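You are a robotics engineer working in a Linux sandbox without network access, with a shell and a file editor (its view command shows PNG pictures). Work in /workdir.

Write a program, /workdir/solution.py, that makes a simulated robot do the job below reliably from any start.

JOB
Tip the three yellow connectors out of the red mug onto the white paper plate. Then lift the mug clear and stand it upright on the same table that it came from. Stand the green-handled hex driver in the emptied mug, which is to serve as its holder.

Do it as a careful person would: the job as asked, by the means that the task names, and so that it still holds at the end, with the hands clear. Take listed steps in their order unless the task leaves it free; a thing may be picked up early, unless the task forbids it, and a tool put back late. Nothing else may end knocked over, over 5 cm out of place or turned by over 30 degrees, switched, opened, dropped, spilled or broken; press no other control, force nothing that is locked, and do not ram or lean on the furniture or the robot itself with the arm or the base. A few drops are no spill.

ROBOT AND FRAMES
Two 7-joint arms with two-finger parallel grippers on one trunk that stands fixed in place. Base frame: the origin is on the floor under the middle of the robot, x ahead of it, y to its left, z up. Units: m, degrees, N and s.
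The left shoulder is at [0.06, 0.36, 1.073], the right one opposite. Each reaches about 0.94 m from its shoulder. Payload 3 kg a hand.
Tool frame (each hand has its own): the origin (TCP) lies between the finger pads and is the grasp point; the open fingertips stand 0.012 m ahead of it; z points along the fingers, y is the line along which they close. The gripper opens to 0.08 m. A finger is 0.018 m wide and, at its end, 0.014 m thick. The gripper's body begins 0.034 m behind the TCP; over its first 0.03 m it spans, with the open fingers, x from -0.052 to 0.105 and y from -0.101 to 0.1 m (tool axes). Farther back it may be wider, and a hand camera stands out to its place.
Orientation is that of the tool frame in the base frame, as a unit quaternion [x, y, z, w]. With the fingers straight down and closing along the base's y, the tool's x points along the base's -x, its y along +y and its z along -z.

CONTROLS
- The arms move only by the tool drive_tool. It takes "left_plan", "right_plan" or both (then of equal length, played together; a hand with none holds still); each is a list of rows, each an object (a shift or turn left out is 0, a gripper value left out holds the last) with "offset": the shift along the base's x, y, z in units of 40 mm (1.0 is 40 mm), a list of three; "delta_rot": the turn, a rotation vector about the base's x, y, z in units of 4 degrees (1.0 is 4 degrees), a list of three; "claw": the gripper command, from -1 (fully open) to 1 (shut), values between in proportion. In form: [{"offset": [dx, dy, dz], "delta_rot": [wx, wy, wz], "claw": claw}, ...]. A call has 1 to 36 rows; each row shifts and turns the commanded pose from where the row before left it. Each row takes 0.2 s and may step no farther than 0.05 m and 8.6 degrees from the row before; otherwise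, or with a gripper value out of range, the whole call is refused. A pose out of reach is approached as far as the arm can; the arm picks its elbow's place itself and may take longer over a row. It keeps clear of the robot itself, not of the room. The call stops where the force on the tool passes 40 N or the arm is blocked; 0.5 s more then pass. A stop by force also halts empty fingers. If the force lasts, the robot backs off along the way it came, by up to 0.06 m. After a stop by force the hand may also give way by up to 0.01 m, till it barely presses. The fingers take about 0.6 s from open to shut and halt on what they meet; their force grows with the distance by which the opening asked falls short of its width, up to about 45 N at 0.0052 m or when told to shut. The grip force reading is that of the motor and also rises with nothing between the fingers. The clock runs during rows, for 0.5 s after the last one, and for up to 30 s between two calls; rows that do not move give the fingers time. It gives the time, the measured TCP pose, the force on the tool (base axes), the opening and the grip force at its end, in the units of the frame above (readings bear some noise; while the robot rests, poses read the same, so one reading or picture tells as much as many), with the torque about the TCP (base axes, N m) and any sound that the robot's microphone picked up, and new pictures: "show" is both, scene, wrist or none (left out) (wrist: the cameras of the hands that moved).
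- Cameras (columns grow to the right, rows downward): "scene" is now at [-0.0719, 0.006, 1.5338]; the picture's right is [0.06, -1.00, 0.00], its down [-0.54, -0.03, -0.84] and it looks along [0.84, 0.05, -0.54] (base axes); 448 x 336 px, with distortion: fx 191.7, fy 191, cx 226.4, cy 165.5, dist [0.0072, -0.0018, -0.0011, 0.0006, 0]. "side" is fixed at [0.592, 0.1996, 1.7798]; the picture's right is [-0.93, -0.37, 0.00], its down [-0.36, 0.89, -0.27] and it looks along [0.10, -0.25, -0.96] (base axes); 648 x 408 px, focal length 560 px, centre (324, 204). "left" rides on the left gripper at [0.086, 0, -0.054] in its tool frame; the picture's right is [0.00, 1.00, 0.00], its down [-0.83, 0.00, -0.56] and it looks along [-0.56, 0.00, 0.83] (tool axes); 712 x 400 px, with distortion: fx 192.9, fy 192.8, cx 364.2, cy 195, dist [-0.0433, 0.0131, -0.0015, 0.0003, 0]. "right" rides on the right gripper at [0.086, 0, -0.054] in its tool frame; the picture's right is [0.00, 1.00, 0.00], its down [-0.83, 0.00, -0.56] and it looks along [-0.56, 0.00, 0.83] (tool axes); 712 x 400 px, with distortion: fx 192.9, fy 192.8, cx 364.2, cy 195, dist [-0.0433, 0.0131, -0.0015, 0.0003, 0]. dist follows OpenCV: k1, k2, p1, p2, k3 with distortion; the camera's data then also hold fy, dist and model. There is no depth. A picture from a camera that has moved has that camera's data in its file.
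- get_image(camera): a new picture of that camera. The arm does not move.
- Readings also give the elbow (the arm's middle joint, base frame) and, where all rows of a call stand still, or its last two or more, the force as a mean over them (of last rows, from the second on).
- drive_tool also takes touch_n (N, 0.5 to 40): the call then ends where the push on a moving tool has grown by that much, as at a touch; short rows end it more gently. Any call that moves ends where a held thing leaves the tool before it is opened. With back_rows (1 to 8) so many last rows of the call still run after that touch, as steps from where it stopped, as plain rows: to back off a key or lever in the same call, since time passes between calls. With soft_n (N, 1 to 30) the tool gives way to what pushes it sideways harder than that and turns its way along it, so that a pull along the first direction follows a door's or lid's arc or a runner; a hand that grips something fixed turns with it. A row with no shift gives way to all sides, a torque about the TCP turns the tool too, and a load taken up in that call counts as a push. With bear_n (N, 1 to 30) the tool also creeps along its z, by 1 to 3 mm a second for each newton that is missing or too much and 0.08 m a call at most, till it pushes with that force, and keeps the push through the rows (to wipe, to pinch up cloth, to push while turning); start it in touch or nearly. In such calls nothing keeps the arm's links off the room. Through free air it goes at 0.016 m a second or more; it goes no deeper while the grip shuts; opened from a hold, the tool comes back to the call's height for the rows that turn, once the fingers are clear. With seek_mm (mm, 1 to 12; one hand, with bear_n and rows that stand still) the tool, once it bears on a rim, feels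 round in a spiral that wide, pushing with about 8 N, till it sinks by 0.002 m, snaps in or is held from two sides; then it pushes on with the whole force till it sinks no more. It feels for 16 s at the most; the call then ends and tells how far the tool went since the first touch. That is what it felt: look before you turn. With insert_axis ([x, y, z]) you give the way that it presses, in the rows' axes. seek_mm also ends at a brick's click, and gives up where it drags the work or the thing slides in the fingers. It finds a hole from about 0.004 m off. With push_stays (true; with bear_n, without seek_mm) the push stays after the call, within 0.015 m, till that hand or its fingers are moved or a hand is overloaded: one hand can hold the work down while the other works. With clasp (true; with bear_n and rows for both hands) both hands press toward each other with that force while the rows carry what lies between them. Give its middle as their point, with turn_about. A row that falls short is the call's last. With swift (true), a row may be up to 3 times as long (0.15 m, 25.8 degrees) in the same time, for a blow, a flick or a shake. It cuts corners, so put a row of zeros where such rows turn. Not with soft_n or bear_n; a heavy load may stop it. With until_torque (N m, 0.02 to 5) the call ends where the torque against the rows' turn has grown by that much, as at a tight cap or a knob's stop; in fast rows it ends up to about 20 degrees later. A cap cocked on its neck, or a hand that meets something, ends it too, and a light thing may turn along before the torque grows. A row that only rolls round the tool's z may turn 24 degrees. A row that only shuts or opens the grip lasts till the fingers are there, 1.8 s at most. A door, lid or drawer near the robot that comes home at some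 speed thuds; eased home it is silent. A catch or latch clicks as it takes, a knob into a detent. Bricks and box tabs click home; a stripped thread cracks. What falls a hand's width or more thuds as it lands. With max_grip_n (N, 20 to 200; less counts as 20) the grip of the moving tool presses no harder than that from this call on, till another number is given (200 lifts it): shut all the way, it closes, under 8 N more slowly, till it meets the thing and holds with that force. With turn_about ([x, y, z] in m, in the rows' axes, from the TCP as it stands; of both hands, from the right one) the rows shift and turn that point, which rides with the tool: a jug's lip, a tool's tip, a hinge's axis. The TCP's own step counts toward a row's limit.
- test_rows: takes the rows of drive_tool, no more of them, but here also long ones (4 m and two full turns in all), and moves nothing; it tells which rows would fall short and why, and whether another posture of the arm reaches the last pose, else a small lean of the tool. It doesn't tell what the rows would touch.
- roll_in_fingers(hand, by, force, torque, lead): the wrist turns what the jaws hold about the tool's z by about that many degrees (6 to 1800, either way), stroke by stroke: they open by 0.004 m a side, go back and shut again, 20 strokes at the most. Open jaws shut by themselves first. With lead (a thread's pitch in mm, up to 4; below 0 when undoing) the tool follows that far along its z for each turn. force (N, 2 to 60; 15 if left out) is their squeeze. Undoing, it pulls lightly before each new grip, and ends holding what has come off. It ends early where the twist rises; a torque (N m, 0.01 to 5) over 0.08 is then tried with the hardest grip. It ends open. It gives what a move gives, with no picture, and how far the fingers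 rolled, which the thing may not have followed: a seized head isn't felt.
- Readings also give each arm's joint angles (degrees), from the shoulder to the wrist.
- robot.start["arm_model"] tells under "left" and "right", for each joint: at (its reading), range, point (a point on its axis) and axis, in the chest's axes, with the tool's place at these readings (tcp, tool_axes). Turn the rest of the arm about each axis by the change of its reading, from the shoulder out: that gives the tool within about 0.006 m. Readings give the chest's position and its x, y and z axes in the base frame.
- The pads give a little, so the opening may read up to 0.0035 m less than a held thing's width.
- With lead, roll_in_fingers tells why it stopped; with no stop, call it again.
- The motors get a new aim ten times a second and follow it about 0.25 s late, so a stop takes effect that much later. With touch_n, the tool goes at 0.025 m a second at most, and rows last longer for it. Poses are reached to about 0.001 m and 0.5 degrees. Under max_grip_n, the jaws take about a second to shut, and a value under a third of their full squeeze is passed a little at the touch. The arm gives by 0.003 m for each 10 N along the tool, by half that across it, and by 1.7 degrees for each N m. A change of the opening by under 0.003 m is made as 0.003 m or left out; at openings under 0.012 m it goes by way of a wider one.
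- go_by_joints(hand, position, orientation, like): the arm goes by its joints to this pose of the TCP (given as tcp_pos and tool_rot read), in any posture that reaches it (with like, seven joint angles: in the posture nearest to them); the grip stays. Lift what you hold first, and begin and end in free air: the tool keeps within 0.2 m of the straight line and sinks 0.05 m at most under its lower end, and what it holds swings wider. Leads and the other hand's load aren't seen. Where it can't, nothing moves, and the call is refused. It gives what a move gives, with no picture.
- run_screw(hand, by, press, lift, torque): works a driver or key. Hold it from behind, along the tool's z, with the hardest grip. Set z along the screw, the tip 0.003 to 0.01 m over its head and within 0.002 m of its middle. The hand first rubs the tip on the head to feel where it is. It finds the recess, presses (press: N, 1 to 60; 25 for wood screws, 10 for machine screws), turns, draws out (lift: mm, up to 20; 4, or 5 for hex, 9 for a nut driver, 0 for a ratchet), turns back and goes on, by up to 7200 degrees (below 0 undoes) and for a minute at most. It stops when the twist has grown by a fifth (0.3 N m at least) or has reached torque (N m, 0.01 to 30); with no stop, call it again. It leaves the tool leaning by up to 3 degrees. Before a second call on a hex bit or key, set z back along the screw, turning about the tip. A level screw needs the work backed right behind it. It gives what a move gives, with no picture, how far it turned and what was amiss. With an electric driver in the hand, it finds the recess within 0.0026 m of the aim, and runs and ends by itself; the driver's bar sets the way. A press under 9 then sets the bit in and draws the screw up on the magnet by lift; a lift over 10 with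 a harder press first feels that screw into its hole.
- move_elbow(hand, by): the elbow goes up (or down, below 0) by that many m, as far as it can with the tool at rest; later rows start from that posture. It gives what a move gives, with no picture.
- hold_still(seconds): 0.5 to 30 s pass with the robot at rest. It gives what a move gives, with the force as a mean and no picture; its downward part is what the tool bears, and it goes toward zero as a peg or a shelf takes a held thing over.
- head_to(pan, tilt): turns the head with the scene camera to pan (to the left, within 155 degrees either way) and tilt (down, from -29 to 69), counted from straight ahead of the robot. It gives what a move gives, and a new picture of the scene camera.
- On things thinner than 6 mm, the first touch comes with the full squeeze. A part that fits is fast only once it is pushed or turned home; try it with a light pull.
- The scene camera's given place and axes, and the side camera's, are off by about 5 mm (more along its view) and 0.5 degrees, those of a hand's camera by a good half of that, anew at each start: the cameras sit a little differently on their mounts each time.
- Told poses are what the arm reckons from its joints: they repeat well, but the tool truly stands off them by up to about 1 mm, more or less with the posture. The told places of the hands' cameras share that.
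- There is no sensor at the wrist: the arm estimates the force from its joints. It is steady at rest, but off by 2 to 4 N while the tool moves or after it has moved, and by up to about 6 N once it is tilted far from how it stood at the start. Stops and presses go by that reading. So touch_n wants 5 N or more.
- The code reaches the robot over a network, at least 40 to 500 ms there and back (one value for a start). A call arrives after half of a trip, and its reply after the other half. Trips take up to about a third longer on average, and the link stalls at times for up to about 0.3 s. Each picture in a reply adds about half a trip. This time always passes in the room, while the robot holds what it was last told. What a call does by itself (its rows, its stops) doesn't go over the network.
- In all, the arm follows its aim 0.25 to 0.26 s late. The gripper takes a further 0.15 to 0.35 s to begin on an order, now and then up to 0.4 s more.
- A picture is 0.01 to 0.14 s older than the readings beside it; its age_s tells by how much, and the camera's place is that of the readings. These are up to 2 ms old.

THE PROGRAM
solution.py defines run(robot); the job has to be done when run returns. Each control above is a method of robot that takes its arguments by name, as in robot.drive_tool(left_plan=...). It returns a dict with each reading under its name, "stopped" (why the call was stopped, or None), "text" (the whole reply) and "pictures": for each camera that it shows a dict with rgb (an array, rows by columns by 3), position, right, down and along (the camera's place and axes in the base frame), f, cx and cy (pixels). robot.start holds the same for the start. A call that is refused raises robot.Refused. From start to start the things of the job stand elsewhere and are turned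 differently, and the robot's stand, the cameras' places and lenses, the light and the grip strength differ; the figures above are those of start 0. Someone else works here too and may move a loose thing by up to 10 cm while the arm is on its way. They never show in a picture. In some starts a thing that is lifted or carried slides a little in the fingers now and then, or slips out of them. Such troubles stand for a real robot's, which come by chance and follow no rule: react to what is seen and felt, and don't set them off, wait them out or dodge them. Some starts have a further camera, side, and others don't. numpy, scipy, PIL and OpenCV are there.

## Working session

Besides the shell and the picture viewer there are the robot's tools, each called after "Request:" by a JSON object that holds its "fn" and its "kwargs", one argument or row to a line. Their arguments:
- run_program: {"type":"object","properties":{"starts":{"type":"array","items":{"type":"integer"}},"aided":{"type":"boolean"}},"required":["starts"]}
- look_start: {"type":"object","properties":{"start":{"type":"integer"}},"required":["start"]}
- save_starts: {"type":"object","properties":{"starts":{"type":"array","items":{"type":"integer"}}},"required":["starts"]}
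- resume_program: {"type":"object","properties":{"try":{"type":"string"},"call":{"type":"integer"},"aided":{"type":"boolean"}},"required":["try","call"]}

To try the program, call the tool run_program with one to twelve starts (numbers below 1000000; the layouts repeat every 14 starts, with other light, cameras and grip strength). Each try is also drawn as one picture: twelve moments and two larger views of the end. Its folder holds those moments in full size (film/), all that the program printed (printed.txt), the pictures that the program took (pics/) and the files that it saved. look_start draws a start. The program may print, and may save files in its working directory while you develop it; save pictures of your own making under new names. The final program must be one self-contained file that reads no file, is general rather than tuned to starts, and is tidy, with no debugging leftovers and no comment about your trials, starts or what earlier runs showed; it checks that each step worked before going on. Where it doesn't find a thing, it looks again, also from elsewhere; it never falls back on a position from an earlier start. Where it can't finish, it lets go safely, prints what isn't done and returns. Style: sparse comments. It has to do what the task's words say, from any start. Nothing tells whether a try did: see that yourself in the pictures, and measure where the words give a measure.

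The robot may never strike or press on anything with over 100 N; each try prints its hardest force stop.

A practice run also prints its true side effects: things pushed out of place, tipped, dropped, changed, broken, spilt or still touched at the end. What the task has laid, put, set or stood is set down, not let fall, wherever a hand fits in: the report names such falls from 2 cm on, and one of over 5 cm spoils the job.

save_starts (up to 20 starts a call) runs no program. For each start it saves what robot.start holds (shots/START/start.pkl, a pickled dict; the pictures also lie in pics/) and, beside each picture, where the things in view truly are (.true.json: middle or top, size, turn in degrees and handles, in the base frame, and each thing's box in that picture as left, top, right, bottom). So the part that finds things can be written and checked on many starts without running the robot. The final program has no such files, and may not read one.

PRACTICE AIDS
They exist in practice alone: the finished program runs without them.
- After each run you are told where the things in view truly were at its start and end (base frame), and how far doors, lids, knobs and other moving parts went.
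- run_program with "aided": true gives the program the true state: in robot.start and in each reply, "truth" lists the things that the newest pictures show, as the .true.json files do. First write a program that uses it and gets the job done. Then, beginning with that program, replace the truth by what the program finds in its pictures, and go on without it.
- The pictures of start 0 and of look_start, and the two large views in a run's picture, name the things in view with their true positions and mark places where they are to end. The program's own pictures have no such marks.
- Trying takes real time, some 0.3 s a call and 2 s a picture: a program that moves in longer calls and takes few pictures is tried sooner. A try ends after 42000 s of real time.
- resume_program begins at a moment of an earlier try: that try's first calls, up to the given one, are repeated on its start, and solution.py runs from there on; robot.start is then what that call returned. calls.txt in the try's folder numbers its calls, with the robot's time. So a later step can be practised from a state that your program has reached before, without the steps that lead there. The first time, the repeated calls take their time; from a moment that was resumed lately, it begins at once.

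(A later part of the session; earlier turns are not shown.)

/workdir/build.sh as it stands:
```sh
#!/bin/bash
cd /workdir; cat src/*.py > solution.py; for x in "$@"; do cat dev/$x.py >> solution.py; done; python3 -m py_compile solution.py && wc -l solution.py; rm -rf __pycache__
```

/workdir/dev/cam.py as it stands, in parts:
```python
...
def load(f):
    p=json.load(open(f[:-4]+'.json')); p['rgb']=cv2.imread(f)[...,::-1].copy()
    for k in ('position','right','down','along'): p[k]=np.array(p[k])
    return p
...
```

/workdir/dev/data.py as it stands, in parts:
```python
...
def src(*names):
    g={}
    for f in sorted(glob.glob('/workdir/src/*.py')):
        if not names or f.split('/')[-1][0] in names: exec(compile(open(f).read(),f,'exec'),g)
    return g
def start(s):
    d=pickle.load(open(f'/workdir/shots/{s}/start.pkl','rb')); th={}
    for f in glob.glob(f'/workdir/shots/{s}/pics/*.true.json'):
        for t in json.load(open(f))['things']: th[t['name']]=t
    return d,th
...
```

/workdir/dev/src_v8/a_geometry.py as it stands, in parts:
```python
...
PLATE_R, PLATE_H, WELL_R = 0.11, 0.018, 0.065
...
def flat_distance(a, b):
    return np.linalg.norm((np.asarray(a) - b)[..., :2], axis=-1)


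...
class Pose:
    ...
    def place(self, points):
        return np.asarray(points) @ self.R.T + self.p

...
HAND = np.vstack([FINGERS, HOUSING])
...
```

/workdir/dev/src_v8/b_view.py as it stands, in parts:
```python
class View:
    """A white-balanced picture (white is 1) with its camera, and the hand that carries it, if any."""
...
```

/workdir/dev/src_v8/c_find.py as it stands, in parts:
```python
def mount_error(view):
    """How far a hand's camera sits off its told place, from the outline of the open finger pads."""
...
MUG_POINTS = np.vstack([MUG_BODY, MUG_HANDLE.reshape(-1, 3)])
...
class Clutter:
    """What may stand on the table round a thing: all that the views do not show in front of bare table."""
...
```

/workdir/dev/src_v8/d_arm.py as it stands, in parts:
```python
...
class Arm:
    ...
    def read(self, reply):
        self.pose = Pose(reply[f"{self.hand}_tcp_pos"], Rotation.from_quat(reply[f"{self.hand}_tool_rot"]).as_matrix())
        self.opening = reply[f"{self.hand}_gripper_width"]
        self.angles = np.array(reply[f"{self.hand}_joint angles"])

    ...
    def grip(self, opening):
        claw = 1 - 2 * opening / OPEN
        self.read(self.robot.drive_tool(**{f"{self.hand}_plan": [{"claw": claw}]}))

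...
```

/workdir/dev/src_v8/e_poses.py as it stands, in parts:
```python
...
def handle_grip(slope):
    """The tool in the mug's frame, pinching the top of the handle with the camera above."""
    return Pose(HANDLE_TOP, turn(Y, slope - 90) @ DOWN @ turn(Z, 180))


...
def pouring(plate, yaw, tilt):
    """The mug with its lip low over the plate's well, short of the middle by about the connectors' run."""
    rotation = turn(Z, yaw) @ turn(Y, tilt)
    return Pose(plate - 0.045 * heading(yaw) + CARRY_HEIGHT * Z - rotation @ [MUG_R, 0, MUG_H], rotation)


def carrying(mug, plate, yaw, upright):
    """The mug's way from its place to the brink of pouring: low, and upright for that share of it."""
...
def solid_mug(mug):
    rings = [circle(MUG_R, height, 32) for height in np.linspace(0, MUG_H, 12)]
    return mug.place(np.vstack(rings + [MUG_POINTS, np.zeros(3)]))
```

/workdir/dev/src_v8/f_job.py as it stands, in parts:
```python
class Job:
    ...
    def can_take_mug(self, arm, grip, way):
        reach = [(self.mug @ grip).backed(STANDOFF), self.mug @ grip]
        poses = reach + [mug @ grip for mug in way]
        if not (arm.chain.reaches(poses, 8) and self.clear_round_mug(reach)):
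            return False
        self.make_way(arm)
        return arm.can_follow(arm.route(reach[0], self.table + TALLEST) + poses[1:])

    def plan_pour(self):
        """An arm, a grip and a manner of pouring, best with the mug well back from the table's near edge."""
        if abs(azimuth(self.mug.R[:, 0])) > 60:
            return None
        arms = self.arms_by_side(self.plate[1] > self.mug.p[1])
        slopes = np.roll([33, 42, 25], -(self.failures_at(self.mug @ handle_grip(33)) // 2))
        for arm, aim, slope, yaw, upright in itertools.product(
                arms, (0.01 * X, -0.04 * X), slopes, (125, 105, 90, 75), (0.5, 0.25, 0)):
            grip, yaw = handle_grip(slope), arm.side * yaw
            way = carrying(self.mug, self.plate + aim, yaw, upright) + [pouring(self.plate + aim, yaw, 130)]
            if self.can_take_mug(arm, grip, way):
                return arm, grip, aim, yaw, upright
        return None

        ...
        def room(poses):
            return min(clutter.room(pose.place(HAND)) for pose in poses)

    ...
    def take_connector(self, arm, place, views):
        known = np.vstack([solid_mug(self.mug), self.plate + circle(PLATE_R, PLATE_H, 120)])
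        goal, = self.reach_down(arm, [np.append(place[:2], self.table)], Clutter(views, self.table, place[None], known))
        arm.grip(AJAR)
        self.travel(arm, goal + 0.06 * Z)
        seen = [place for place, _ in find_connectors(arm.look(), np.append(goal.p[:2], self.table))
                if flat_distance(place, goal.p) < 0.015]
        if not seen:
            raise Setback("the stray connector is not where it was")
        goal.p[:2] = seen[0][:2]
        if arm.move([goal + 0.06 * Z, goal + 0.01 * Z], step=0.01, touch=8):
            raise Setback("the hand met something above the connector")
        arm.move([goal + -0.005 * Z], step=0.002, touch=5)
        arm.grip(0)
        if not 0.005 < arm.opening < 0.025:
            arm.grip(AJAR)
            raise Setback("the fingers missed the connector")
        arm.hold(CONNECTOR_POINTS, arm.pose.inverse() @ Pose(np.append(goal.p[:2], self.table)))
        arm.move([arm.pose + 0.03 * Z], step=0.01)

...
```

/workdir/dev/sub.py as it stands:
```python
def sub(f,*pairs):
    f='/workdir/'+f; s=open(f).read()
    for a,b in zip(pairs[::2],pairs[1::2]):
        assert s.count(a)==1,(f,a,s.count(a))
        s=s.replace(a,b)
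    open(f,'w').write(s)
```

View /workdir/runs/053_start215/film.png

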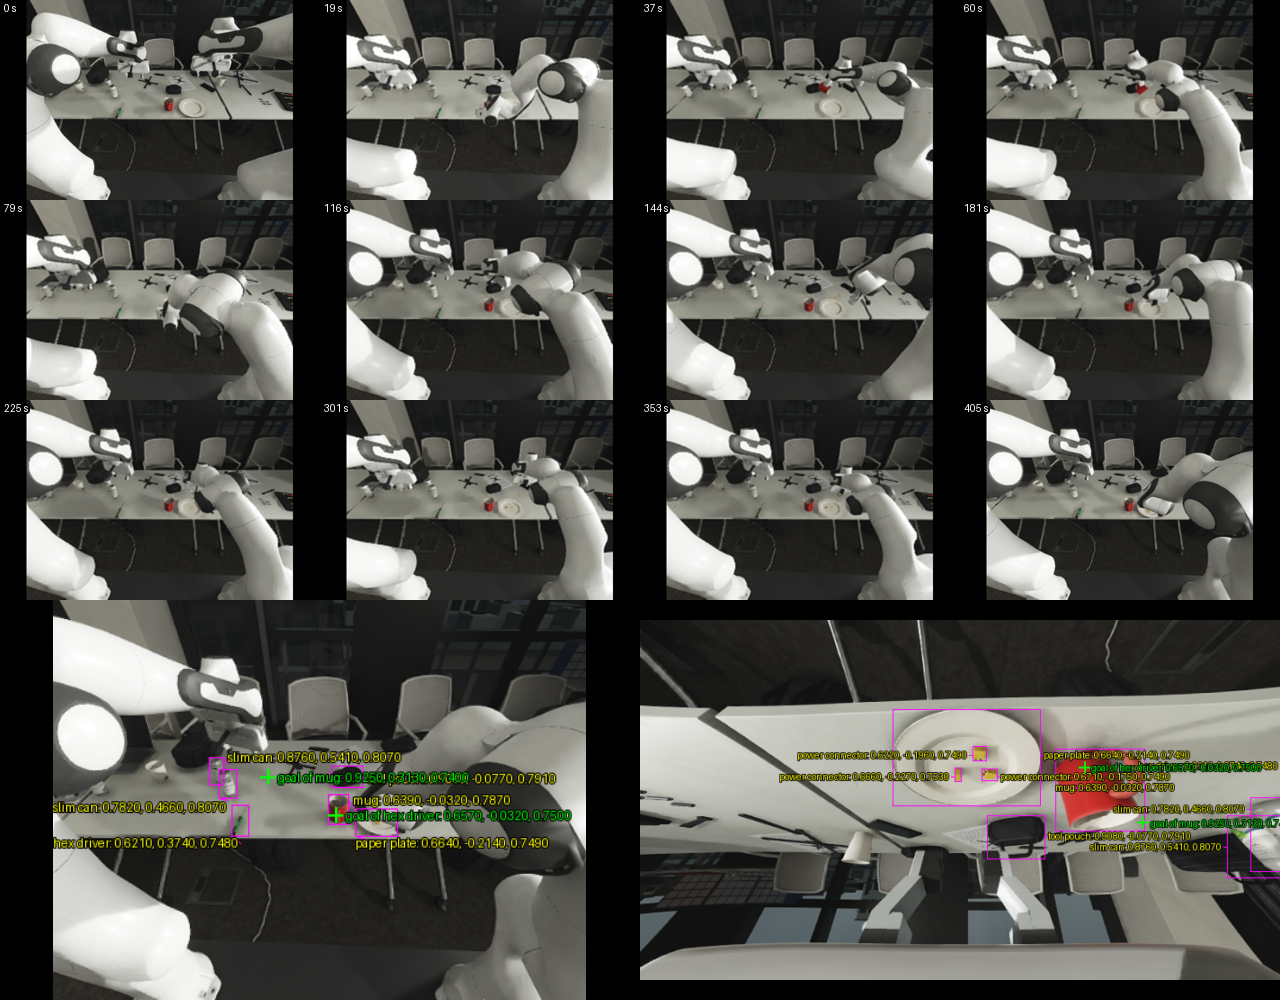

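```bash
cd /workdir && cat dev/data.py; ls shots | tr '\n' ' '; ls dev; python3 - <<'E'
import json,glob
for f in sorted(glob.glob('/workdir/shots/10/pics/*.true.json'))[:4]:
    for t in json.load(open(f)) if isinstance(json.load(open(f)),list) else json.load(open(f)).get('things',[]):
        if 'pouch' in t['name'] or 'plate' in t['name'] or 'phone' in t['name']: print(f[-22:],t)
E
```

```text
import pickle,json,glob,sys,numpy as np
def src(*names):
    g={}
    for f in sorted(glob.glob('/workdir/src/*.py')):
        if not names or f.split('/')[-1][0] in names: exec(compile(open(f).read(),f,'exec'),g)
    return g
def start(s):
    d=pickle.load(open(f'/workdir/shots/{s}/start.pkl','rb')); th={}
    for f in glob.glob(f'/workdir/shots/{s}/pics/*.true.json'):
        for t in json.load(open(f))['things']: th[t['name']]=t
    return d,th
def picture(f):
    import cv2
    p=json.load(open(f[:-4]+'.json')); p['rgb']=cv2.imread(f)[...,::-1].copy(); return p
def tool_of(p,g):
    from scipy.spatial.transform import Rotation
    A=np.array([p['right'],p['down'],p['along']]); s,c=0.5613,0.8276
    B=np.array([[0,1,0],[-c,0,-s],[-s,0,c]]); R=Rotation.from_matrix(A.T@B).as_matrix()
    return g['Pose'](np.array(p['position'])-R@[0.0865,0,-0.0535],R)
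0 1 10 11 12 13 14 15 16 17 18 183 186 19 2 20 21 22 23 24 25 26 27 28 29 3 30 31 32 33 4 5 6 7 8 9 E.pkl
base.py
cam.py
data.py
drop.py
e1.py
e2.py
e3.py
e4.py
f1.py
f2.py
grips.py
grips2.py
hook.py
hookfilm.py
hull.py
k1.py
kin.py
lookouts.py
m1.py
m2.py
mont.py
odd.py
pic_at.py
probe.py
resume.py
sheet.py
solution_047.py
solution_052.py
src_v1
src_v2
src_v3
src_v4
src_v5
src_v6
src_v7
src_v8
stat.py
stat2.py
sub.py
t1.py
t10.py
t11.py
t12.py
t2.py
t3.py
t4.py
t5.py
t6.py
t7.py
t8.py
t9.py
t_186.py
t_200.py
t_area.py
t_fallen.py
t_hull.py
t_lies.py
t_pad.py
t_reach.py
t_reach2.py
t_rim.py
t_stand.py
t_swing.py
t_swing2.py
t_swing3.py
t_swing4.py
truth.py
ics/000_left.true.json {'name': 'paper plate', 'centre': [0.748, -0.133, 0.749], 'size': [0.22, 0.22, 0.018], 'yaw': 3.0, 'tilt': 0, 'foot_top_z': [0.74, 0.758], 'box': [177, 201, 262, 260]}
cs/000_right.true.json {'name': 'paper plate', 'centre': [0.748, -0.133, 0.749], 'size': [0.22, 0.22, 0.018], 'yaw': 3.0, 'tilt': 0, 'foot_top_z': [0.74, 0.758], 'box': [368, 164, 455, 234]}
cs/000_scene.true.json {'name': 'paper plate', 'centre': [0.748, -0.133, 0.749], 'size': [0.22, 0.22, 0.018], 'yaw': 3.0, 'tilt': 0, 'foot_top_z': [0.74, 0.758], 'box': [177, 161, 213, 185]}
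ics/000_side.true.json {'name': 'paper plate', 'centre': [0.748, -0.133, 0.749], 'size': [0.22, 0.22, 0.018], 'yaw': 3.0, 'tilt': 0, 'foot_top_z': [0.74, 0.758], 'box': [191, 256, 309, 374]}
```

```bash
cd /workdir && cat > dev/t_way.py <<'E'
import sys; sys.path.insert(0,'dev')
from data import *
g=src(); globals().update(g)
for s in range(0,34):
    d,th=start(s); V=[]
    for h in ('left','right'):
        tool=Pose(d[h+'_tcp_pos'],Rotation.from_quat(d[h+'_tool_rot']).as_matrix())
        v=View(d['pictures'][h],tool); V.append(View(d['pictures'][h],tool,0.08,mount_error(v)))
    mug=Pose(np.array(th['mug']['centre'])+[0.019,0,-0.047]); plate=np.array(th['paper plate']['centre'])-[0,0,0.009]
    C=Clutter(V,0.74,solid_mug(mug))
    pc=(mug.p+[0.226,-0.047,0])
    out=[]
    for aim in (0.01*X,-0.04*X):
      for yaw in (125,105,90):
        way=carrying(mug,plate+aim,-yaw,0.5)+[pouring(plate+aim,-yaw,130)]
        P=np.vstack([w.place(MUG_POINTS) for w in way]+[(w@handle_grip(33)).place(HAND) for w in way])
        P=P[(flat_distance(P,mug.p)>0.14)&(flat_distance(P,plate)>PLATE_R)]
        dd,ii=C.things.query(P); k=dd.argmin()
        q=np.abs(P-pc)-[0.045,0.065,0]; q[:,2]=P[:,2]-0.842
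        out.append(f"{dd[k]*1000:3.0f}/{np.linalg.norm(np.maximum(q,0),axis=1).min()*1000:3.0f}")
        if len(out)==1: where=((C.things.data[ii[k]]-plate)*1000).round()
    print(s,s%14,((plate-mug.p)*1000).round()[:2],out,where)
E
python3 dev/t_way.py; grep -rh "tool pouch" shots/*/pics/*.true.json | head -1 | python3 -c "
import sys,json
for t in json.loads(sys.stdin.read())['things']:
    if 'pouch' in t['name']: print(t)"
```

```text
0 0 [   1. -210.] [' 30/ 65', ' 32/ 92', ' 35/ 96', ' 51/ 97', ' 54/123', ' 36/226'] [158. 186. 144.]
1 1 [  74. -336.] ['  1/ 45', '  1/ 59', '  1/ 84', '  2/ 54', '  1/ 92', '  1/109'] [ 29. 112.  40.]
2 2 [  15. -229.] [' 29/ 56', ' 45/ 85', ' 62/ 94', ' 35/ 89', ' 86/116', ' 40/128'] [152. 181. 144.]
3 3 [   3. -255.] ['  1/ 70', '  2/ 94', '  4/108', '  3/ 96', '  5/126', '  1/144'] [84. 95. 32.]
4 4 [   8. -284.] ['  2/ 62', '  1/ 91', '  1/112', '  3/ 99', '  2/123', '  1/146'] [ 15. 124.  40.]
5 5 [   8. -199.] [' 16/ 57', ' 16/ 87', ' 24/ 90', ' 38/ 93', ' 30/117', ' 24/213'] [-33. -89.  32.]
6 6 [  24. -218.] [' 15/ 43', ' 26/ 76', ' 35/ 86', ' 42/ 85', ' 32/108', ' 32/119'] [135. 194. 144.]
7 7 [  19. -263.] ['  2/ 56', '  2/ 86', '  1/102', '  2/ 88', '  2/115', '  1/134'] [ 12. 119.  40.]
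8 8 [  13. -333.] ['  2/ 59', '  2/ 97', '  1/116', '  3/ 92', '  1/127', '  1/152'] [ 34. 117.  32.]
9 9 [   1. -276.] ['  1/ 66', '  1/ 95', '  1/115', '  1/100', '  1/128', '  1/150'] [ 30. 108.  32.]
10 10 [  37. -203.] ['  1/ 28', '  2/ 63', ' 14/ 77', '  3/ 78', ' 19/ 98', ' 19/109'] [106. 107.  88.]
11 11 [  66. -321.] ['  3/ 45', '  3/ 63', '  2/ 84', '  2/ 58', '  1/ 92', '  1/112'] [ -3. 137.  40.]
12 12 [  39. -266.] ['  1/ 48', '  1/ 71', '  1/ 94', '  2/ 81', '  1/102', '  1/121'] [64. 98. 32.]
13 13 [  17. -317.] ['  1/ 57', '  1/ 90', '  1/111', '  2/ 90', '  1/120', '  1/146'] [ 30. 117.  32.]
14 0 [   1. -210.] [' 22/ 65', ' 22/ 92', ' 27/ 96', ' 45/ 97', ' 34/123', ' 27/226'] [-26. -86.  32.]
15 1 [  74. -336.] ['  1/ 45', '  1/ 59', '  1/ 84', '  2/ 54', '  2/ 92', '  1/109'] [ 21. 120.  32.]
16 2 [  15. -229.] ['  6/ 56', ' 21/ 85', ' 30/ 94', ' 11/ 89', '  5/116', ' 14/128'] [ 48. 109.  32.]
17 3 [   3. -255.] ['  3/ 70', '  6/ 94', '  4/108', '  5/ 96', '  5/126', '  1/144'] [ 52. 103.  32.]
18 4 [   8. -284.] ['  2/ 62', '  2/ 91', '  1/112', '  2/ 99', '  2/123', '  1/146'] [63. 92. 32.]
19 5 [   8. -199.] [' 11/ 57', ' 16/ 87', ' 24/ 90', ' 27/ 93', ' 19/117', ' 18/213'] [71. 87. 32.]
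20 6 [  24. -218.] [' 17/ 43', ' 42/ 76', ' 64/ 86', ' 38/ 85', ' 57/108', ' 64/119'] [143. 210. 144.]
21 7 [  19. -263.] ['  1/ 56', '  2/ 86', '  1/102', '  1/ 88', '  2/115', '  1/134'] [84. 95. 32.]
22 8 [  13. -333.] ['  2/ 59', '  1/ 97', '  1/116', '  2/ 92', '  0/127', '  1/152'] [ 66. 101.  32.]
23 9 [   1. -276.] ['  2/ 66', '  1/ 95', '  1/115', '  1/100', '  1/128', '  1/150'] [ 54. 108.  32.]
24 10 [  37. -203.] ['  1/ 28', '  4/ 63', ' 35/ 77', '  3/ 78', ' 36/ 98', ' 40/109'] [58. 99. 32.]
25 11 [  66. -321.] ['  3/ 45', '  2/ 63', '  2/ 84', '  2/ 58', '  1/ 92', '  1/112'] [ -3. 137.  40.]
26 12 [  39. -266.] ['  2/ 48', '  1/ 71', '  1/ 94', '  1/ 81', '  0/102', '  1/121'] [64. 90. 32.]
27 13 [  17. -317.] ['  1/ 57', '  1/ 90', '  1/111', '  2/ 90', '  1/120', '  2/146'] [ 30. 117.  32.]
28 0 [   1. -210.] ['  3/ 65', ' 22/ 92', ' 27/ 96', ' 12/ 97', ' 16/123', ' 18/226'] [78. 98. 32.]
29 1 [  74. -336.] ['  1/ 45', '  1/ 59', '  1/ 84', '  1/ 54', '  1/ 92', '  1/109'] [ 77. 104.  32.]
30 2 [  15. -229.] ['  3/ 56', ' 33/ 85', ' 62/ 94', '  1/ 89', ' 86/116', ' 34/128'] [ 48. 101.  32.]
31 3 [   3. -255.] ['  2/ 70', '  2/ 94', '  1/108', '  2/ 96', '  2/126', '  1/144'] [ 28. 111.  32.]
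32 4 [   8. -284.] ['  2/ 62', '  1/ 91', '  1/112', '  2/ 99', '  2/123', '  1/146'] [ 39. 108.  32.]
33 5 [   8. -199.] [' 19/ 57', ' 24/ 87', ' 32/ 90', ' 41/ 93', ' 34/117', ' 31/213'] [63. 95. 32.]
{'name': 'tool pouch', 'centre': [0.887, -0.077, 0.791], 'size': [0.151, 0.098, 0.102], 'yaw': 90.0, 'tilt': 0, 'foot_top_z': [0.74, 0.842], 'box': [248, 193, 315, 231]}
```

```bash
cd /workdir && python3 - <<'E'
import sys; sys.path.insert(0,'dev')
from sub import sub
sub('src/f_job.py',
'''    def plan_pour(self):
''',
'''    def clear_on_way(self, grip, way):
        """Whether mug and hand keep off the taller things; lower down, the plate's rim would pass for one."""
        points = np.vstack([mug.place(np.vstack([MUG_POINTS, grip.place(HAND)])) for mug in way])
        telling = (points[:, 2] > self.table + 0.07) & (flat_distance(points, self.mug.p) > 0.14)
        return self.clutter.room(points[telling]) > 0.004

    def plan_pour(self):
''',
'''        for arm, aim, slope, yaw, upright in itertools.product(
                arms, (0.01 * X, -0.04 * X), slopes, (125, 105, 90, 75), (0.5, 0.25, 0)):
''',
'''        for arm, roomy, aim, slope, yaw, upright in itertools.product(
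                arms, (True, False), (0.01 * X, -0.04 * X), slopes, (125, 105, 90, 75), (0.5, 0.25, 0)):
''',
'''            if self.can_take_mug(arm, grip, way):
                return arm, grip, aim, yaw, upright
''',
'''            if self.clear_on_way(grip, way) == roomy and self.can_take_mug(arm, grip, way):
                return arm, grip, aim, yaw, upright
''',
'''                if flat_distance(place, goal.p) < 0.015]
''',
'''                if flat_distance(place, goal.p) < 0.025]
''',
'''        goal.p[:2] = seen[0][:2]
''',
'''        goal.p[:2] = min(seen, key=lambda place: flat_distance(place, goal.p))[:2]
''')
E
cat > dev/t_way.py <<'E'
import sys; sys.path.insert(0,'dev')
from data import *
import glob,time
g=src(); globals().update(g)
class R:
    Refused=Exception
def plan(d,V,mug,plate):
    r=R(); r.start=d; j=Job(r); j.table=0.74; j.mug=mug; j.plate=plate; j.clutter=Clutter(V,0.74,solid_mug(mug))
    j.make_way=lambda a:None
    for a in j.arms: a.can_follow=lambda p:True
    t=time.time(); p=j.plan_pour(); return p and (p[0].hand,p[2][0],p[3],p[4],round(time.time()-t,1))
for s in list(range(0,34))+[183,186]:
    d,th=start(s); V=[]
    for h in ('left','right'):
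        tool=Pose(d[h+'_tcp_pos'],Rotation.from_quat(d[h+'_tool_rot']).as_matrix())
        v=View(d['pictures'][h],tool); V.append(View(d['pictures'][h],tool,0.08,mount_error(v)))
    mug=Pose(np.array(th['mug']['centre'])+[0.019,0,-0.047]); plate=np.array(th['paper plate']['centre'])-[0,0,0.009]
    print(s,s%14,((plate-mug.p)*1000).round()[:2],plan(d,V,mug,plate))
E
python3 dev/t_way.py
```

```text
0 0 [   1. -210.] ('right', np.float64(0.01), -125, 0.25, 0.0)
1 1 [  74. -336.] ('right', np.float64(0.01), -125, 0.25, 0.0)
2 2 [  15. -229.] ('right', np.float64(0.01), -125, 0.5, 0.0)
3 3 [   3. -255.] ('right', np.float64(0.01), -125, 0.5, 0.0)
4 4 [   8. -284.] ('right', np.float64(0.01), -125, 0.5, 0.0)
5 5 [   8. -199.] ('right', np.float64(0.01), -125, 0.5, 0.0)
6 6 [  24. -218.] ('right', np.float64(0.01), -125, 0.5, 0.0)
7 7 [  19. -263.] ('right', np.float64(0.01), -125, 0.5, 0.0)
8 8 [  13. -333.] ('right', np.float64(0.01), -125, 0.5, 0.0)
9 9 [   1. -276.] ('right', np.float64(0.01), -125, 0.5, 0.0)
10 10 [  37. -203.] ('right', np.float64(0.01), -90, 0.5, 0.0)
11 11 [  66. -321.] ('right', np.float64(0.01), -125, 0.5, 0.0)
12 12 [  39. -266.] ('right', np.float64(0.01), -125, 0.5, 0.0)
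13 13 [  17. -317.] ('right', np.float64(0.01), -125, 0.5, 0.0)
14 0 [   1. -210.] ('right', np.float64(0.01), -125, 0.25, 0.0)
15 1 [  74. -336.] ('right', np.float64(0.01), -125, 0.5, 0.0)
16 2 [  15. -229.] ('right', np.float64(0.01), -125, 0.5, 0.0)
17 3 [   3. -255.] ('right', np.float64(0.01), -125, 0.5, 0.0)
18 4 [   8. -284.] ('right', np.float64(0.01), -125, 0.5, 0.0)
19 5 [   8. -199.] ('right', np.float64(0.01), -125, 0.5, 0.0)
20 6 [  24. -218.] ('right', np.float64(0.01), -125, 0.5, 0.0)
21 7 [  19. -263.] ('right', np.float64(0.01), -125, 0.5, 0.0)
22 8 [  13. -333.] ('right', np.float64(0.01), -125, 0.5, 0.0)
23 9 [   1. -276.] ('right', np.float64(0.01), -125, 0.5, 0.0)
24 10 [  37. -203.] ('right', np.float64(0.01), -105, 0.25, 0.0)
25 11 [  66. -321.] ('right', np.float64(0.01), -125, 0.5, 0.0)
26 12 [  39. -266.] ('right', np.float64(0.01), -125, 0.5, 0.0)
27 13 [  17. -317.] ('right', np.float64(0.01), -125, 0.5, 0.0)
28 0 [   1. -210.] ('right', np.float64(0.01), -125, 0.25, 0.0)
29 1 [  74. -336.] ('right', np.float64(0.01), -125, 0.5, 0.0)
30 2 [  15. -229.] ('right', np.float64(0.01), -125, 0.5, 0.0)
31 3 [   3. -255.] ('right', np.float64(0.01), -125, 0.5, 0.0)
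32 4 [   8. -284.] ('right', np.float64(0.01), -125, 0.5, 0.0)
33 5 [   8. -199.] ('right', np.float64(0.01), -125, 0.5, 0.0)
183 1 [  74. -336.] ('right', np.float64(0.01), -125, 0.5, 0.0)
186 4 [   8. -284.] None
```

```bash
cd /workdir && sed -e 's/j.make_way=lambda a:None/j.make_way=lambda a:None; j.clear_on_way=lambda *a:True/' -e 's/list(range(0,34))+\[183,186\]/[0,1,14,28,10,24,186]/' dev/t_way.py > /tmp/t.py && python3 /tmp/t.py; cat > /tmp/t2.py <<'E'
import sys; sys.path.insert(0,'dev')
from data import *
g=src(); globals().update(g)
for s in (0,1,14,28,10,24):
    d,th=start(s); V=[]
    for h in ('left','right'):
        tool=Pose(d[h+'_tcp_pos'],Rotation.from_quat(d[h+'_tool_rot']).as_matrix())
        v=View(d['pictures'][h],tool); V.append(View(d['pictures'][h],tool,0.08,mount_error(v)))
    mug=Pose(np.array(th['mug']['centre'])+[0.019,0,-0.047]); plate=np.array(th['paper plate']['centre'])-[0,0,0.009]
    C=Clutter(V,0.74,solid_mug(mug))
    way=carrying(mug,plate+0.01*X,-125,0.5)+[pouring(plate+0.01*X,-125,130)]
    P=np.vstack([w.place(MUG_POINTS) for w in way]+[(w@handle_grip(33)).place(HAND) for w in way])
    P=P[(flat_distance(P,mug.p)>0.14)&(P[:,2]>0.81)]
    dd,ii=C.things.query(P); print(s,((C.things.data[ii[dd<0.005]]-plate)*1000).round()[:6].tolist())
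E
python3 /tmp/t2.py
```

```text
0 0 [   1. -210.] ('right', np.float64(0.01), -125, 0.25, 0.0)
1 1 [  74. -336.] ('right', np.float64(0.01), -125, 0.5, 0.0)
14 0 [   1. -210.] ('right', np.float64(0.01), -125, 0.25, 0.0)
28 0 [   1. -210.] ('right', np.float64(0.01), -125, 0.25, 0.0)
10 10 [  37. -203.] ('right', np.float64(0.01), -125, 0, 0.0)
24 10 [  37. -203.] ('right', np.float64(0.01), -125, 0, 0.0)
186 4 [   8. -284.] None
0 []
1 [[117.0, 240.0, 144.0]]
14 []
28 []
10 [[82.0, 83.0, 128.0], [82.0, 83.0, 128.0], [82.0, 91.0, 128.0], [82.0, 99.0, 136.0], [74.0, 107.0, 136.0], [74.0, 107.0, 136.0]]
24 [[90.0, 123.0, 72.0], [90.0, 123.0, 72.0], [106.0, 115.0, 80.0], [106.0, 115.0, 80.0], [98.0, 115.0, 88.0], [98.0, 115.0, 88.0]]
```

```bash
cd /workdir && ./build.sh && awk 'length>120{print FILENAME": "FNR}' solution.py; md5sum solution.py; rm -rf dev/src_v9; cp -r src dev/src_v9; cp solution.py dev/solution_054.py; grep -n "#" solution.py; grep -n -e "open(" -e "print(" solution.py
```

```text
1412 solution.py
7809a638c3b20aa8a6ba75eb038926e6  solution.py
13:# Mug frame: origin under the middle of its foot, z toward the mouth, handle toward -x.
19:PILE_HEIGHT = 0.0155  # above a connector that lies flat on the plate, below the top of a second one
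20:CONNECTORS, CONNECTOR_TOP, CONNECTOR_SIDE = 3, 235, 85  # mm^2 of yellow
23:# Driver frame: origin in the middle of its green grip, x toward the tip.
26:# Tool frame.
34:# The left hand's x, y and yaw for looking over the table; the right hand mirrors them.
829:    # Looking
900:            if self.plate_home is None:  # It may have shoved the plate, or lie on it.
911:    # The mug
1098:                self.park_both(*lookout)  # From elsewhere, a way that seemed blocked may show as free.
1108:    # The plate and the connectors
1200:    # The driver
1354:    # Running
1086:                    print("Not done: sliding the plate back to its place.")
1398:                print(f"Setback: {why}")
1407:        print("Not done: emptying the mug and standing it down, and standing the driver in it.")
1410:        print("Not done: getting all three connectors onto the plate.")
1412:        print("Not done: standing the driver in the mug.")
```

Request:
{"fn": "run_program", "kwargs": {
  "starts": [224,225,226,227,228,229,230,231,232,233,234,235]
}}

```text
start 224: the program ran to its end; ended at 172 s after 123 calls; force stops 0; side effects: none; picture: runs/054_start224/film.png
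truly, at the start (base frame, m): mug middle [0.692, 0.07, 0.787], turned 180.0 degrees; paper plate middle [0.712, -0.14, 0.749], turned -76.0 degrees; power connector middle [0.696, 0.062, 0.751], turned 0.0 degrees; power connector middle [0.724, 0.062, 0.751], turned 0.0 degrees; power connector middle [0.71, 0.085, 0.751], turned 0.0 degrees; second window-side table top top [0.975, 0.413, 0.74], turned -88.0 degrees; hex driver middle [0.811, 0.21, 0.748], turned -59.0 degrees
truly, at the end (base frame, m): mug middle [0.692, 0.069, 0.787], turned -179.0 degrees; paper plate middle [0.712, -0.14, 0.749], turned -76.0 degrees; power connector middle [0.687, -0.143, 0.753], turned -48.0 degrees; power connector middle [0.732, -0.173, 0.749], turned 7.0 degrees; power connector middle [0.729, -0.119, 0.749], turned -78.0 degrees; second window-side table top top [0.975, 0.413, 0.74], turned -88.0 degrees; hex driver middle [0.711, 0.054, 0.82], turned 89.0 degrees; tool pouch middle [0.937, 0.023, 0.791], turned 90.0 degrees
Setback: it slipped out of the fingers

start 225: the program ran to its end; ended at 182 s after 114 calls; force stops 0; side effects: none; picture: runs/054_start225/film.png
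truly, at the start (base frame, m): mug middle [0.642, -0.03, 0.787], turned 180.0 degrees; paper plate middle [0.735, -0.366, 0.749], turned 95.0 degrees; power connector middle [0.646, -0.038, 0.751], turned 0.0 degrees; power connector middle [0.674, -0.038, 0.751], turned 0.0 degrees; power connector middle [0.66, -0.015, 0.751], turned 0.0 degrees; second window-side table top top [0.925, 0.313, 0.74], turned -88.0 degrees; hex driver middle [0.762, 0.095, 0.748], turned 143.0 degrees
truly, at the end (base frame, m): mug middle [0.64, -0.032, 0.787], turned -178.0 degrees; paper plate middle [0.735, -0.366, 0.749], turned 95.0 degrees; power connector middle [0.74, -0.397, 0.749], turned -92.0 degrees; power connector middle [0.753, -0.368, 0.749], turned 29.0 degrees; power connector middle [0.715, -0.383, 0.753], turned 93.0 degrees; second window-side table top top [0.925, 0.313, 0.74], turned -88.0 degrees; hex driver middle [0.658, -0.047, 0.82], turned 89.0 degrees; tool pouch middle [0.887, -0.077, 0.791], turned 90.0 degrees
Setback: the driver is not where it was

start 226: the program ran to its end; ended at 160 s after 94 calls; force stops 0; side effects: none; picture: runs/054_start226/film.png
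truly, at the start (base frame, m): mug middle [0.642, 0.02, 0.787], turned 180.0 degrees; paper plate middle [0.676, -0.209, 0.749], turned 0.0 degrees; power connector middle [0.646, 0.012, 0.751], turned 0.0 degrees; power connector middle [0.674, 0.012, 0.751], turned 0.0 degrees; power connector middle [0.66, 0.035, 0.751], turned 0.0 degrees; second window-side table top top [0.925, 0.363, 0.74], turned -88.0 degrees; hex driver middle [0.818, 0.191, 0.748], turned 125.0 degrees
truly, at the end (base frame, m): mug middle [0.641, 0.02, 0.787], turned 179.0 degrees; paper plate middle [0.676, -0.209, 0.749], turned -1.0 degrees; power connector middle [0.695, -0.218, 0.749], turned 148.0 degrees; power connector middle [0.693, -0.19, 0.753], turned -130.0 degrees; power connector middle [0.657, -0.2, 0.749], turned 98.0 degrees; second window-side table top top [0.925, 0.363, 0.74], turned -88.0 degrees; hex driver middle [0.658, 0.004, 0.82], turned 92.0 degrees; tool pouch middle [0.887, -0.027, 0.791], turned 90.0 degrees

start 227: the program ran to its end; ended at 199 s after 121 calls; force stops 0; side effects: none; picture: runs/054_start227/film.png
truly, at the start (base frame, m): mug middle [0.642, 0.07, 0.787], turned 180.0 degrees; paper plate middle [0.664, -0.185, 0.749], turned 85.0 degrees; power connector middle [0.646, 0.062, 0.751], turned 0.0 degrees; power connector middle [0.674, 0.062, 0.751], turned 0.0 degrees; power connector middle [0.66, 0.085, 0.751], turned 0.0 degrees; second window-side table top top [0.925, 0.413, 0.74], turned -88.0 degrees; hex driver middle [0.813, 0.389, 0.748], turned 129.0 degrees
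truly, at the end (base frame, m): mug middle [0.644, 0.069, 0.787], turned -179.0 degrees; paper plate middle [0.664, -0.185, 0.749], turned 85.0 degrees; power connector middle [0.649, -0.222, 0.749], turned 153.0 degrees; power connector middle [0.674, -0.204, 0.749], turned 34.0 degrees; power connector middle [0.634, -0.164, 0.749], turned -19.0 degrees; second window-side table top top [0.925, 0.413, 0.74], turned -88.0 degrees; hex driver middle [0.662, 0.054, 0.82], turned 91.0 degrees; tool pouch middle [0.887, 0.023, 0.791], turned 90.0 degrees
Setback: it slipped out of the fingers

start 228: the program ran to its end; ended at 240 s after 166 calls; force stops 0; side effects: none; picture: runs/054_start228/film.png
truly, at the start (base frame, m): mug middle [0.642, 0.02, 0.787], turned 180.0 degrees; paper plate middle [0.669, -0.264, 0.749], turned 69.0 degrees; power connector middle [0.646, 0.012, 0.751], turned 0.0 degrees; power connector middle [0.674, 0.012, 0.751], turned 0.0 degrees; power connector middle [0.66, 0.035, 0.751], turned 0.0 degrees; second window-side table top top [0.925, 0.363, 0.74], turned -88.0 degrees; hex driver middle [0.659, 0.316, 0.748], turned -4.0 degrees
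truly, at the end (base frame, m): mug middle [0.641, -0.013, 0.787], turned 180.0 degrees; paper plate middle [0.669, -0.264, 0.749], turned 69.0 degrees; power connector middle [0.669, -0.278, 0.749], turned 66.0 degrees; power connector middle [0.643, -0.253, 0.749], turned 89.0 degrees; power connector middle [0.667, -0.324, 0.749], turned -6.0 degrees; second window-side table top top [0.925, 0.363, 0.74], turned -88.0 degrees; hex driver middle [0.659, -0.028, 0.82], turned 90.0 degrees; tool pouch middle [0.887, -0.027, 0.791], turned 90.0 degrees
Setback: the mug has slid in the fingers
Setback: it slipped out of the fingers
Setback: the driver is not where it was

start 229: the program ran to its end; ended at 209 s after 147 calls; force stops 0; side effects: none; picture: runs/054_start229/film.png
truly, at the start (base frame, m): mug middle [0.642, -0.03, 0.787], turned 180.0 degrees; paper plate middle [0.669, -0.229, 0.749], turned 95.0 degrees; power connector middle [0.646, -0.038, 0.751], turned 0.0 degrees; power connector middle [0.674, -0.038, 0.751], turned 0.0 degrees; second window-side table top top [0.925, 0.313, 0.74], turned -88.0 degrees; hex driver middle [0.621, 0.374, 0.748], turned -4.0 degrees; slim can middle [0.782, 0.466, 0.807], turned 55.0 degrees; slim can middle [0.876, 0.541, 0.807], turned 13.0 degrees
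truly, at the end (base frame, m): mug middle [0.641, -0.029, 0.787], turned 179.0 degrees; paper plate middle [0.669, -0.229, 0.749], turned 95.0 degrees; power connector middle [0.666, -0.224, 0.749], turned 56.0 degrees; power connector middle [0.654, -0.258, 0.749], turned -25.0 degrees; power connector middle [0.681, -0.29, 0.749], turned -82.0 degrees; second window-side table top top [0.925, 0.313, 0.74], turned -88.0 degrees; hex driver middle [0.659, -0.045, 0.82], turned 91.0 degrees; tool pouch middle [0.887, -0.077, 0.791], turned 90.0 degrees
Setback: it slipped out of the fingers
Setback: it slipped out of the fingers

start 230: the program ran to its end; ended at 172 s after 121 calls; force stops 0; side effects: none; picture: runs/054_start230/film.png
truly, at the start (base frame, m): mug middle [0.642, 0.02, 0.787], turned 180.0 degrees; paper plate middle [0.685, -0.198, 0.749], turned 99.0 degrees; power connector middle [0.646, 0.012, 0.751], turned 0.0 degrees; power connector middle [0.674, 0.012, 0.751], turned 0.0 degrees; power connector middle [0.66, 0.035, 0.751], turned 0.0 degrees; second window-side table top top [0.925, 0.363, 0.74], turned -88.0 degrees; hex driver middle [0.608, 0.324, 0.748], turned -62.0 degrees
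truly, at the end (base frame, m): mug middle [0.64, 0.021, 0.787], turned 180.0 degrees; paper plate middle [0.685, -0.198, 0.749], turned 99.0 degrees; power connector middle [0.704, -0.214, 0.749], turned -90.0 degrees; power connector middle [0.657, -0.218, 0.749], turned 56.0 degrees; power connector middle [0.664, -0.243, 0.753], turned -110.0 degrees; second window-side table top top [0.925, 0.363, 0.74], turned -88.0 degrees; hex driver middle [0.66, 0.006, 0.821], turned 90.0 degrees; tool pouch middle [0.887, -0.027, 0.791], turned 90.0 degrees
Setback: it slipped out of the fingers

start 231: the program ran to its end; ended at 149 s after 93 calls; force stops 0; side effects: none; picture: runs/054_start231/film.png
truly, at the start (base frame, m): mug middle [0.642, 0.02, 0.787], turned 180.0 degrees; paper plate middle [0.68, -0.243, 0.749], turned -83.0 degrees; power connector middle [0.646, 0.012, 0.751], turned 0.0 degrees; power connector middle [0.674, 0.012, 0.751], turned 0.0 degrees; power connector middle [0.66, 0.035, 0.751], turned 0.0 degrees; second window-side table top top [0.925, 0.363, 0.74], turned -88.0 degrees; hex driver middle [0.754, 0.215, 0.748], turned -124.0 degrees
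truly, at the end (base frame, m): mug middle [0.639, 0.024, 0.787], turned 180.0 degrees; paper plate middle [0.68, -0.243, 0.749], turned -83.0 degrees; power connector middle [0.686, -0.269, 0.749], turned 60.0 degrees; power connector middle [0.659, -0.269, 0.749], turned 43.0 degrees; power connector middle [0.635, -0.283, 0.749], turned 79.0 degrees; second window-side table top top [0.925, 0.363, 0.74], turned -88.0 degrees; hex driver middle [0.657, 0.009, 0.82], turned 91.0 degrees; tool pouch middle [0.887, -0.027, 0.791], turned 90.0 degrees

start 232: the program ran to its end; ended at 191 s after 121 calls; force stops 0; side effects: none; picture: runs/054_start232/film.png
truly, at the start (base frame, m): mug middle [0.642, 0.02, 0.787], turned 180.0 degrees; paper plate middle [0.674, -0.313, 0.749], turned 176.0 degrees; power connector middle [0.646, 0.012, 0.751], turned 0.0 degrees; power connector middle [0.674, 0.012, 0.751], turned 0.0 degrees; power connector middle [0.66, 0.035, 0.751], turned 0.0 degrees; second window-side table top top [0.925, 0.363, 0.74], turned -88.0 degrees; hex driver middle [0.751, 0.114, 0.748], turned -91.0 degrees
truly, at the end (base frame, m): mug middle [0.632, 0.013, 0.787], turned -179.0 degrees; paper plate middle [0.674, -0.313, 0.749], turned 176.0 degrees; power connector middle [0.688, -0.327, 0.749], turned 68.0 degrees; power connector middle [0.669, -0.305, 0.749], turned 63.0 degrees; power connector middle [0.664, -0.326, 0.753], turned 42.0 degrees; second window-side table top top [0.925, 0.363, 0.74], turned -88.0 degrees; hex driver middle [0.651, -0.002, 0.82], turned 89.0 degrees; tool pouch middle [0.887, -0.027, 0.791], turned 90.0 degrees
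Setback: it slipped out of the fingers

start 233: the program ran to its end; ended at 159 s after 97 calls; force stops 0; side effects: none; picture: runs/054_start233/film.png
truly, at the start (base frame, m): mug middle [0.642, 0.07, 0.787], turned 180.0 degrees; paper plate middle [0.662, -0.206, 0.749], turned 4.0 degrees; power connector middle [0.646, 0.062, 0.751], turned 0.0 degrees; power connector middle [0.674, 0.062, 0.751], turned 0.0 degrees; power connector middle [0.66, 0.085, 0.751], turned 0.0 degrees; second window-side table top top [0.925, 0.413, 0.74], turned -88.0 degrees; hex driver middle [0.79, 0.397, 0.748], turned 42.0 degrees; slim can middle [0.782, 0.566, 0.807], turned 55.0 degrees
truly, at the end (base frame, m): mug middle [0.641, 0.068, 0.787], turned 179.0 degrees; paper plate middle [0.662, -0.206, 0.749], turned 4.0 degrees; power connector middle [0.685, -0.214, 0.749], turned 56.0 degrees; power connector middle [0.668, -0.215, 0.753], turned -93.0 degrees; power connector middle [0.63, -0.229, 0.749], turned 81.0 degrees; second window-side table top top [0.925, 0.413, 0.74], turned -88.0 degrees; hex driver middle [0.658, 0.052, 0.82], turned 89.0 degrees; tool pouch middle [0.887, 0.023, 0.791], turned 90.0 degrees

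start 234: the program ran to its end; ended at 166 s after 97 calls; force stops 0; side effects: none; picture: runs/054_start234/film.png
truly, at the start (base frame, m): mug middle [0.692, 0.07, 0.787], turned 180.0 degrees; paper plate middle [0.748, -0.133, 0.749], turned 3.0 degrees; power connector middle [0.696, 0.062, 0.751], turned 0.0 degrees; power connector middle [0.724, 0.062, 0.751], turned 0.0 degrees; power connector middle [0.71, 0.085, 0.751], turned 0.0 degrees; second window-side table top top [0.975, 0.413, 0.74], turned -88.0 degrees; hex driver middle [0.84, 0.206, 0.748], turned 13.0 degrees
truly, at the end (base frame, m): mug middle [0.689, 0.067, 0.787], turned -179.0 degrees; paper plate middle [0.748, -0.133, 0.749], turned 3.0 degrees; power connector middle [0.757, -0.167, 0.753], turned -110.0 degrees; power connector middle [0.773, -0.136, 0.749], turned 42.0 degrees; power connector middle [0.708, -0.159, 0.749], turned -141.0 degrees; second window-side table top top [0.975, 0.413, 0.74], turned -88.0 degrees; hex driver middle [0.708, 0.052, 0.82], turned 90.0 degrees; tool pouch middle [0.937, 0.023, 0.791], turned 90.0 degrees

start 235: the program ran to its end; ended at 172 s after 93 calls; force stops 0; side effects: none; picture: runs/054_start235/film.png
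truly, at the start (base frame, m): mug middle [0.642, 0.02, 0.787], turned 180.0 degrees; paper plate middle [0.727, -0.301, 0.749], turned -72.0 degrees; power connector middle [0.646, 0.012, 0.751], turned 0.0 degrees; power connector middle [0.674, 0.012, 0.751], turned 0.0 degrees; power connector middle [0.66, 0.035, 0.751], turned 0.0 degrees; second window-side table top top [0.925, 0.363, 0.74], turned -88.0 degrees; hex driver middle [0.831, 0.28, 0.748], turned -100.0 degrees
truly, at the end (base frame, m): mug middle [0.64, 0.021, 0.787], turned -180.0 degrees; paper plate middle [0.727, -0.301, 0.749], turned -72.0 degrees; power connector middle [0.742, -0.282, 0.749], turned -116.0 degrees; power connector middle [0.704, -0.309, 0.749], turned 48.0 degrees; power connector middle [0.664, -0.307, 0.749], turned 98.0 degrees; second window-side table top top [0.925, 0.363, 0.74], turned -88.0 degrees; hex driver middle [0.658, 0.006, 0.82], turned 90.0 degrees; tool pouch middle [0.887, -0.027, 0.791], turned 90.0 degrees
```

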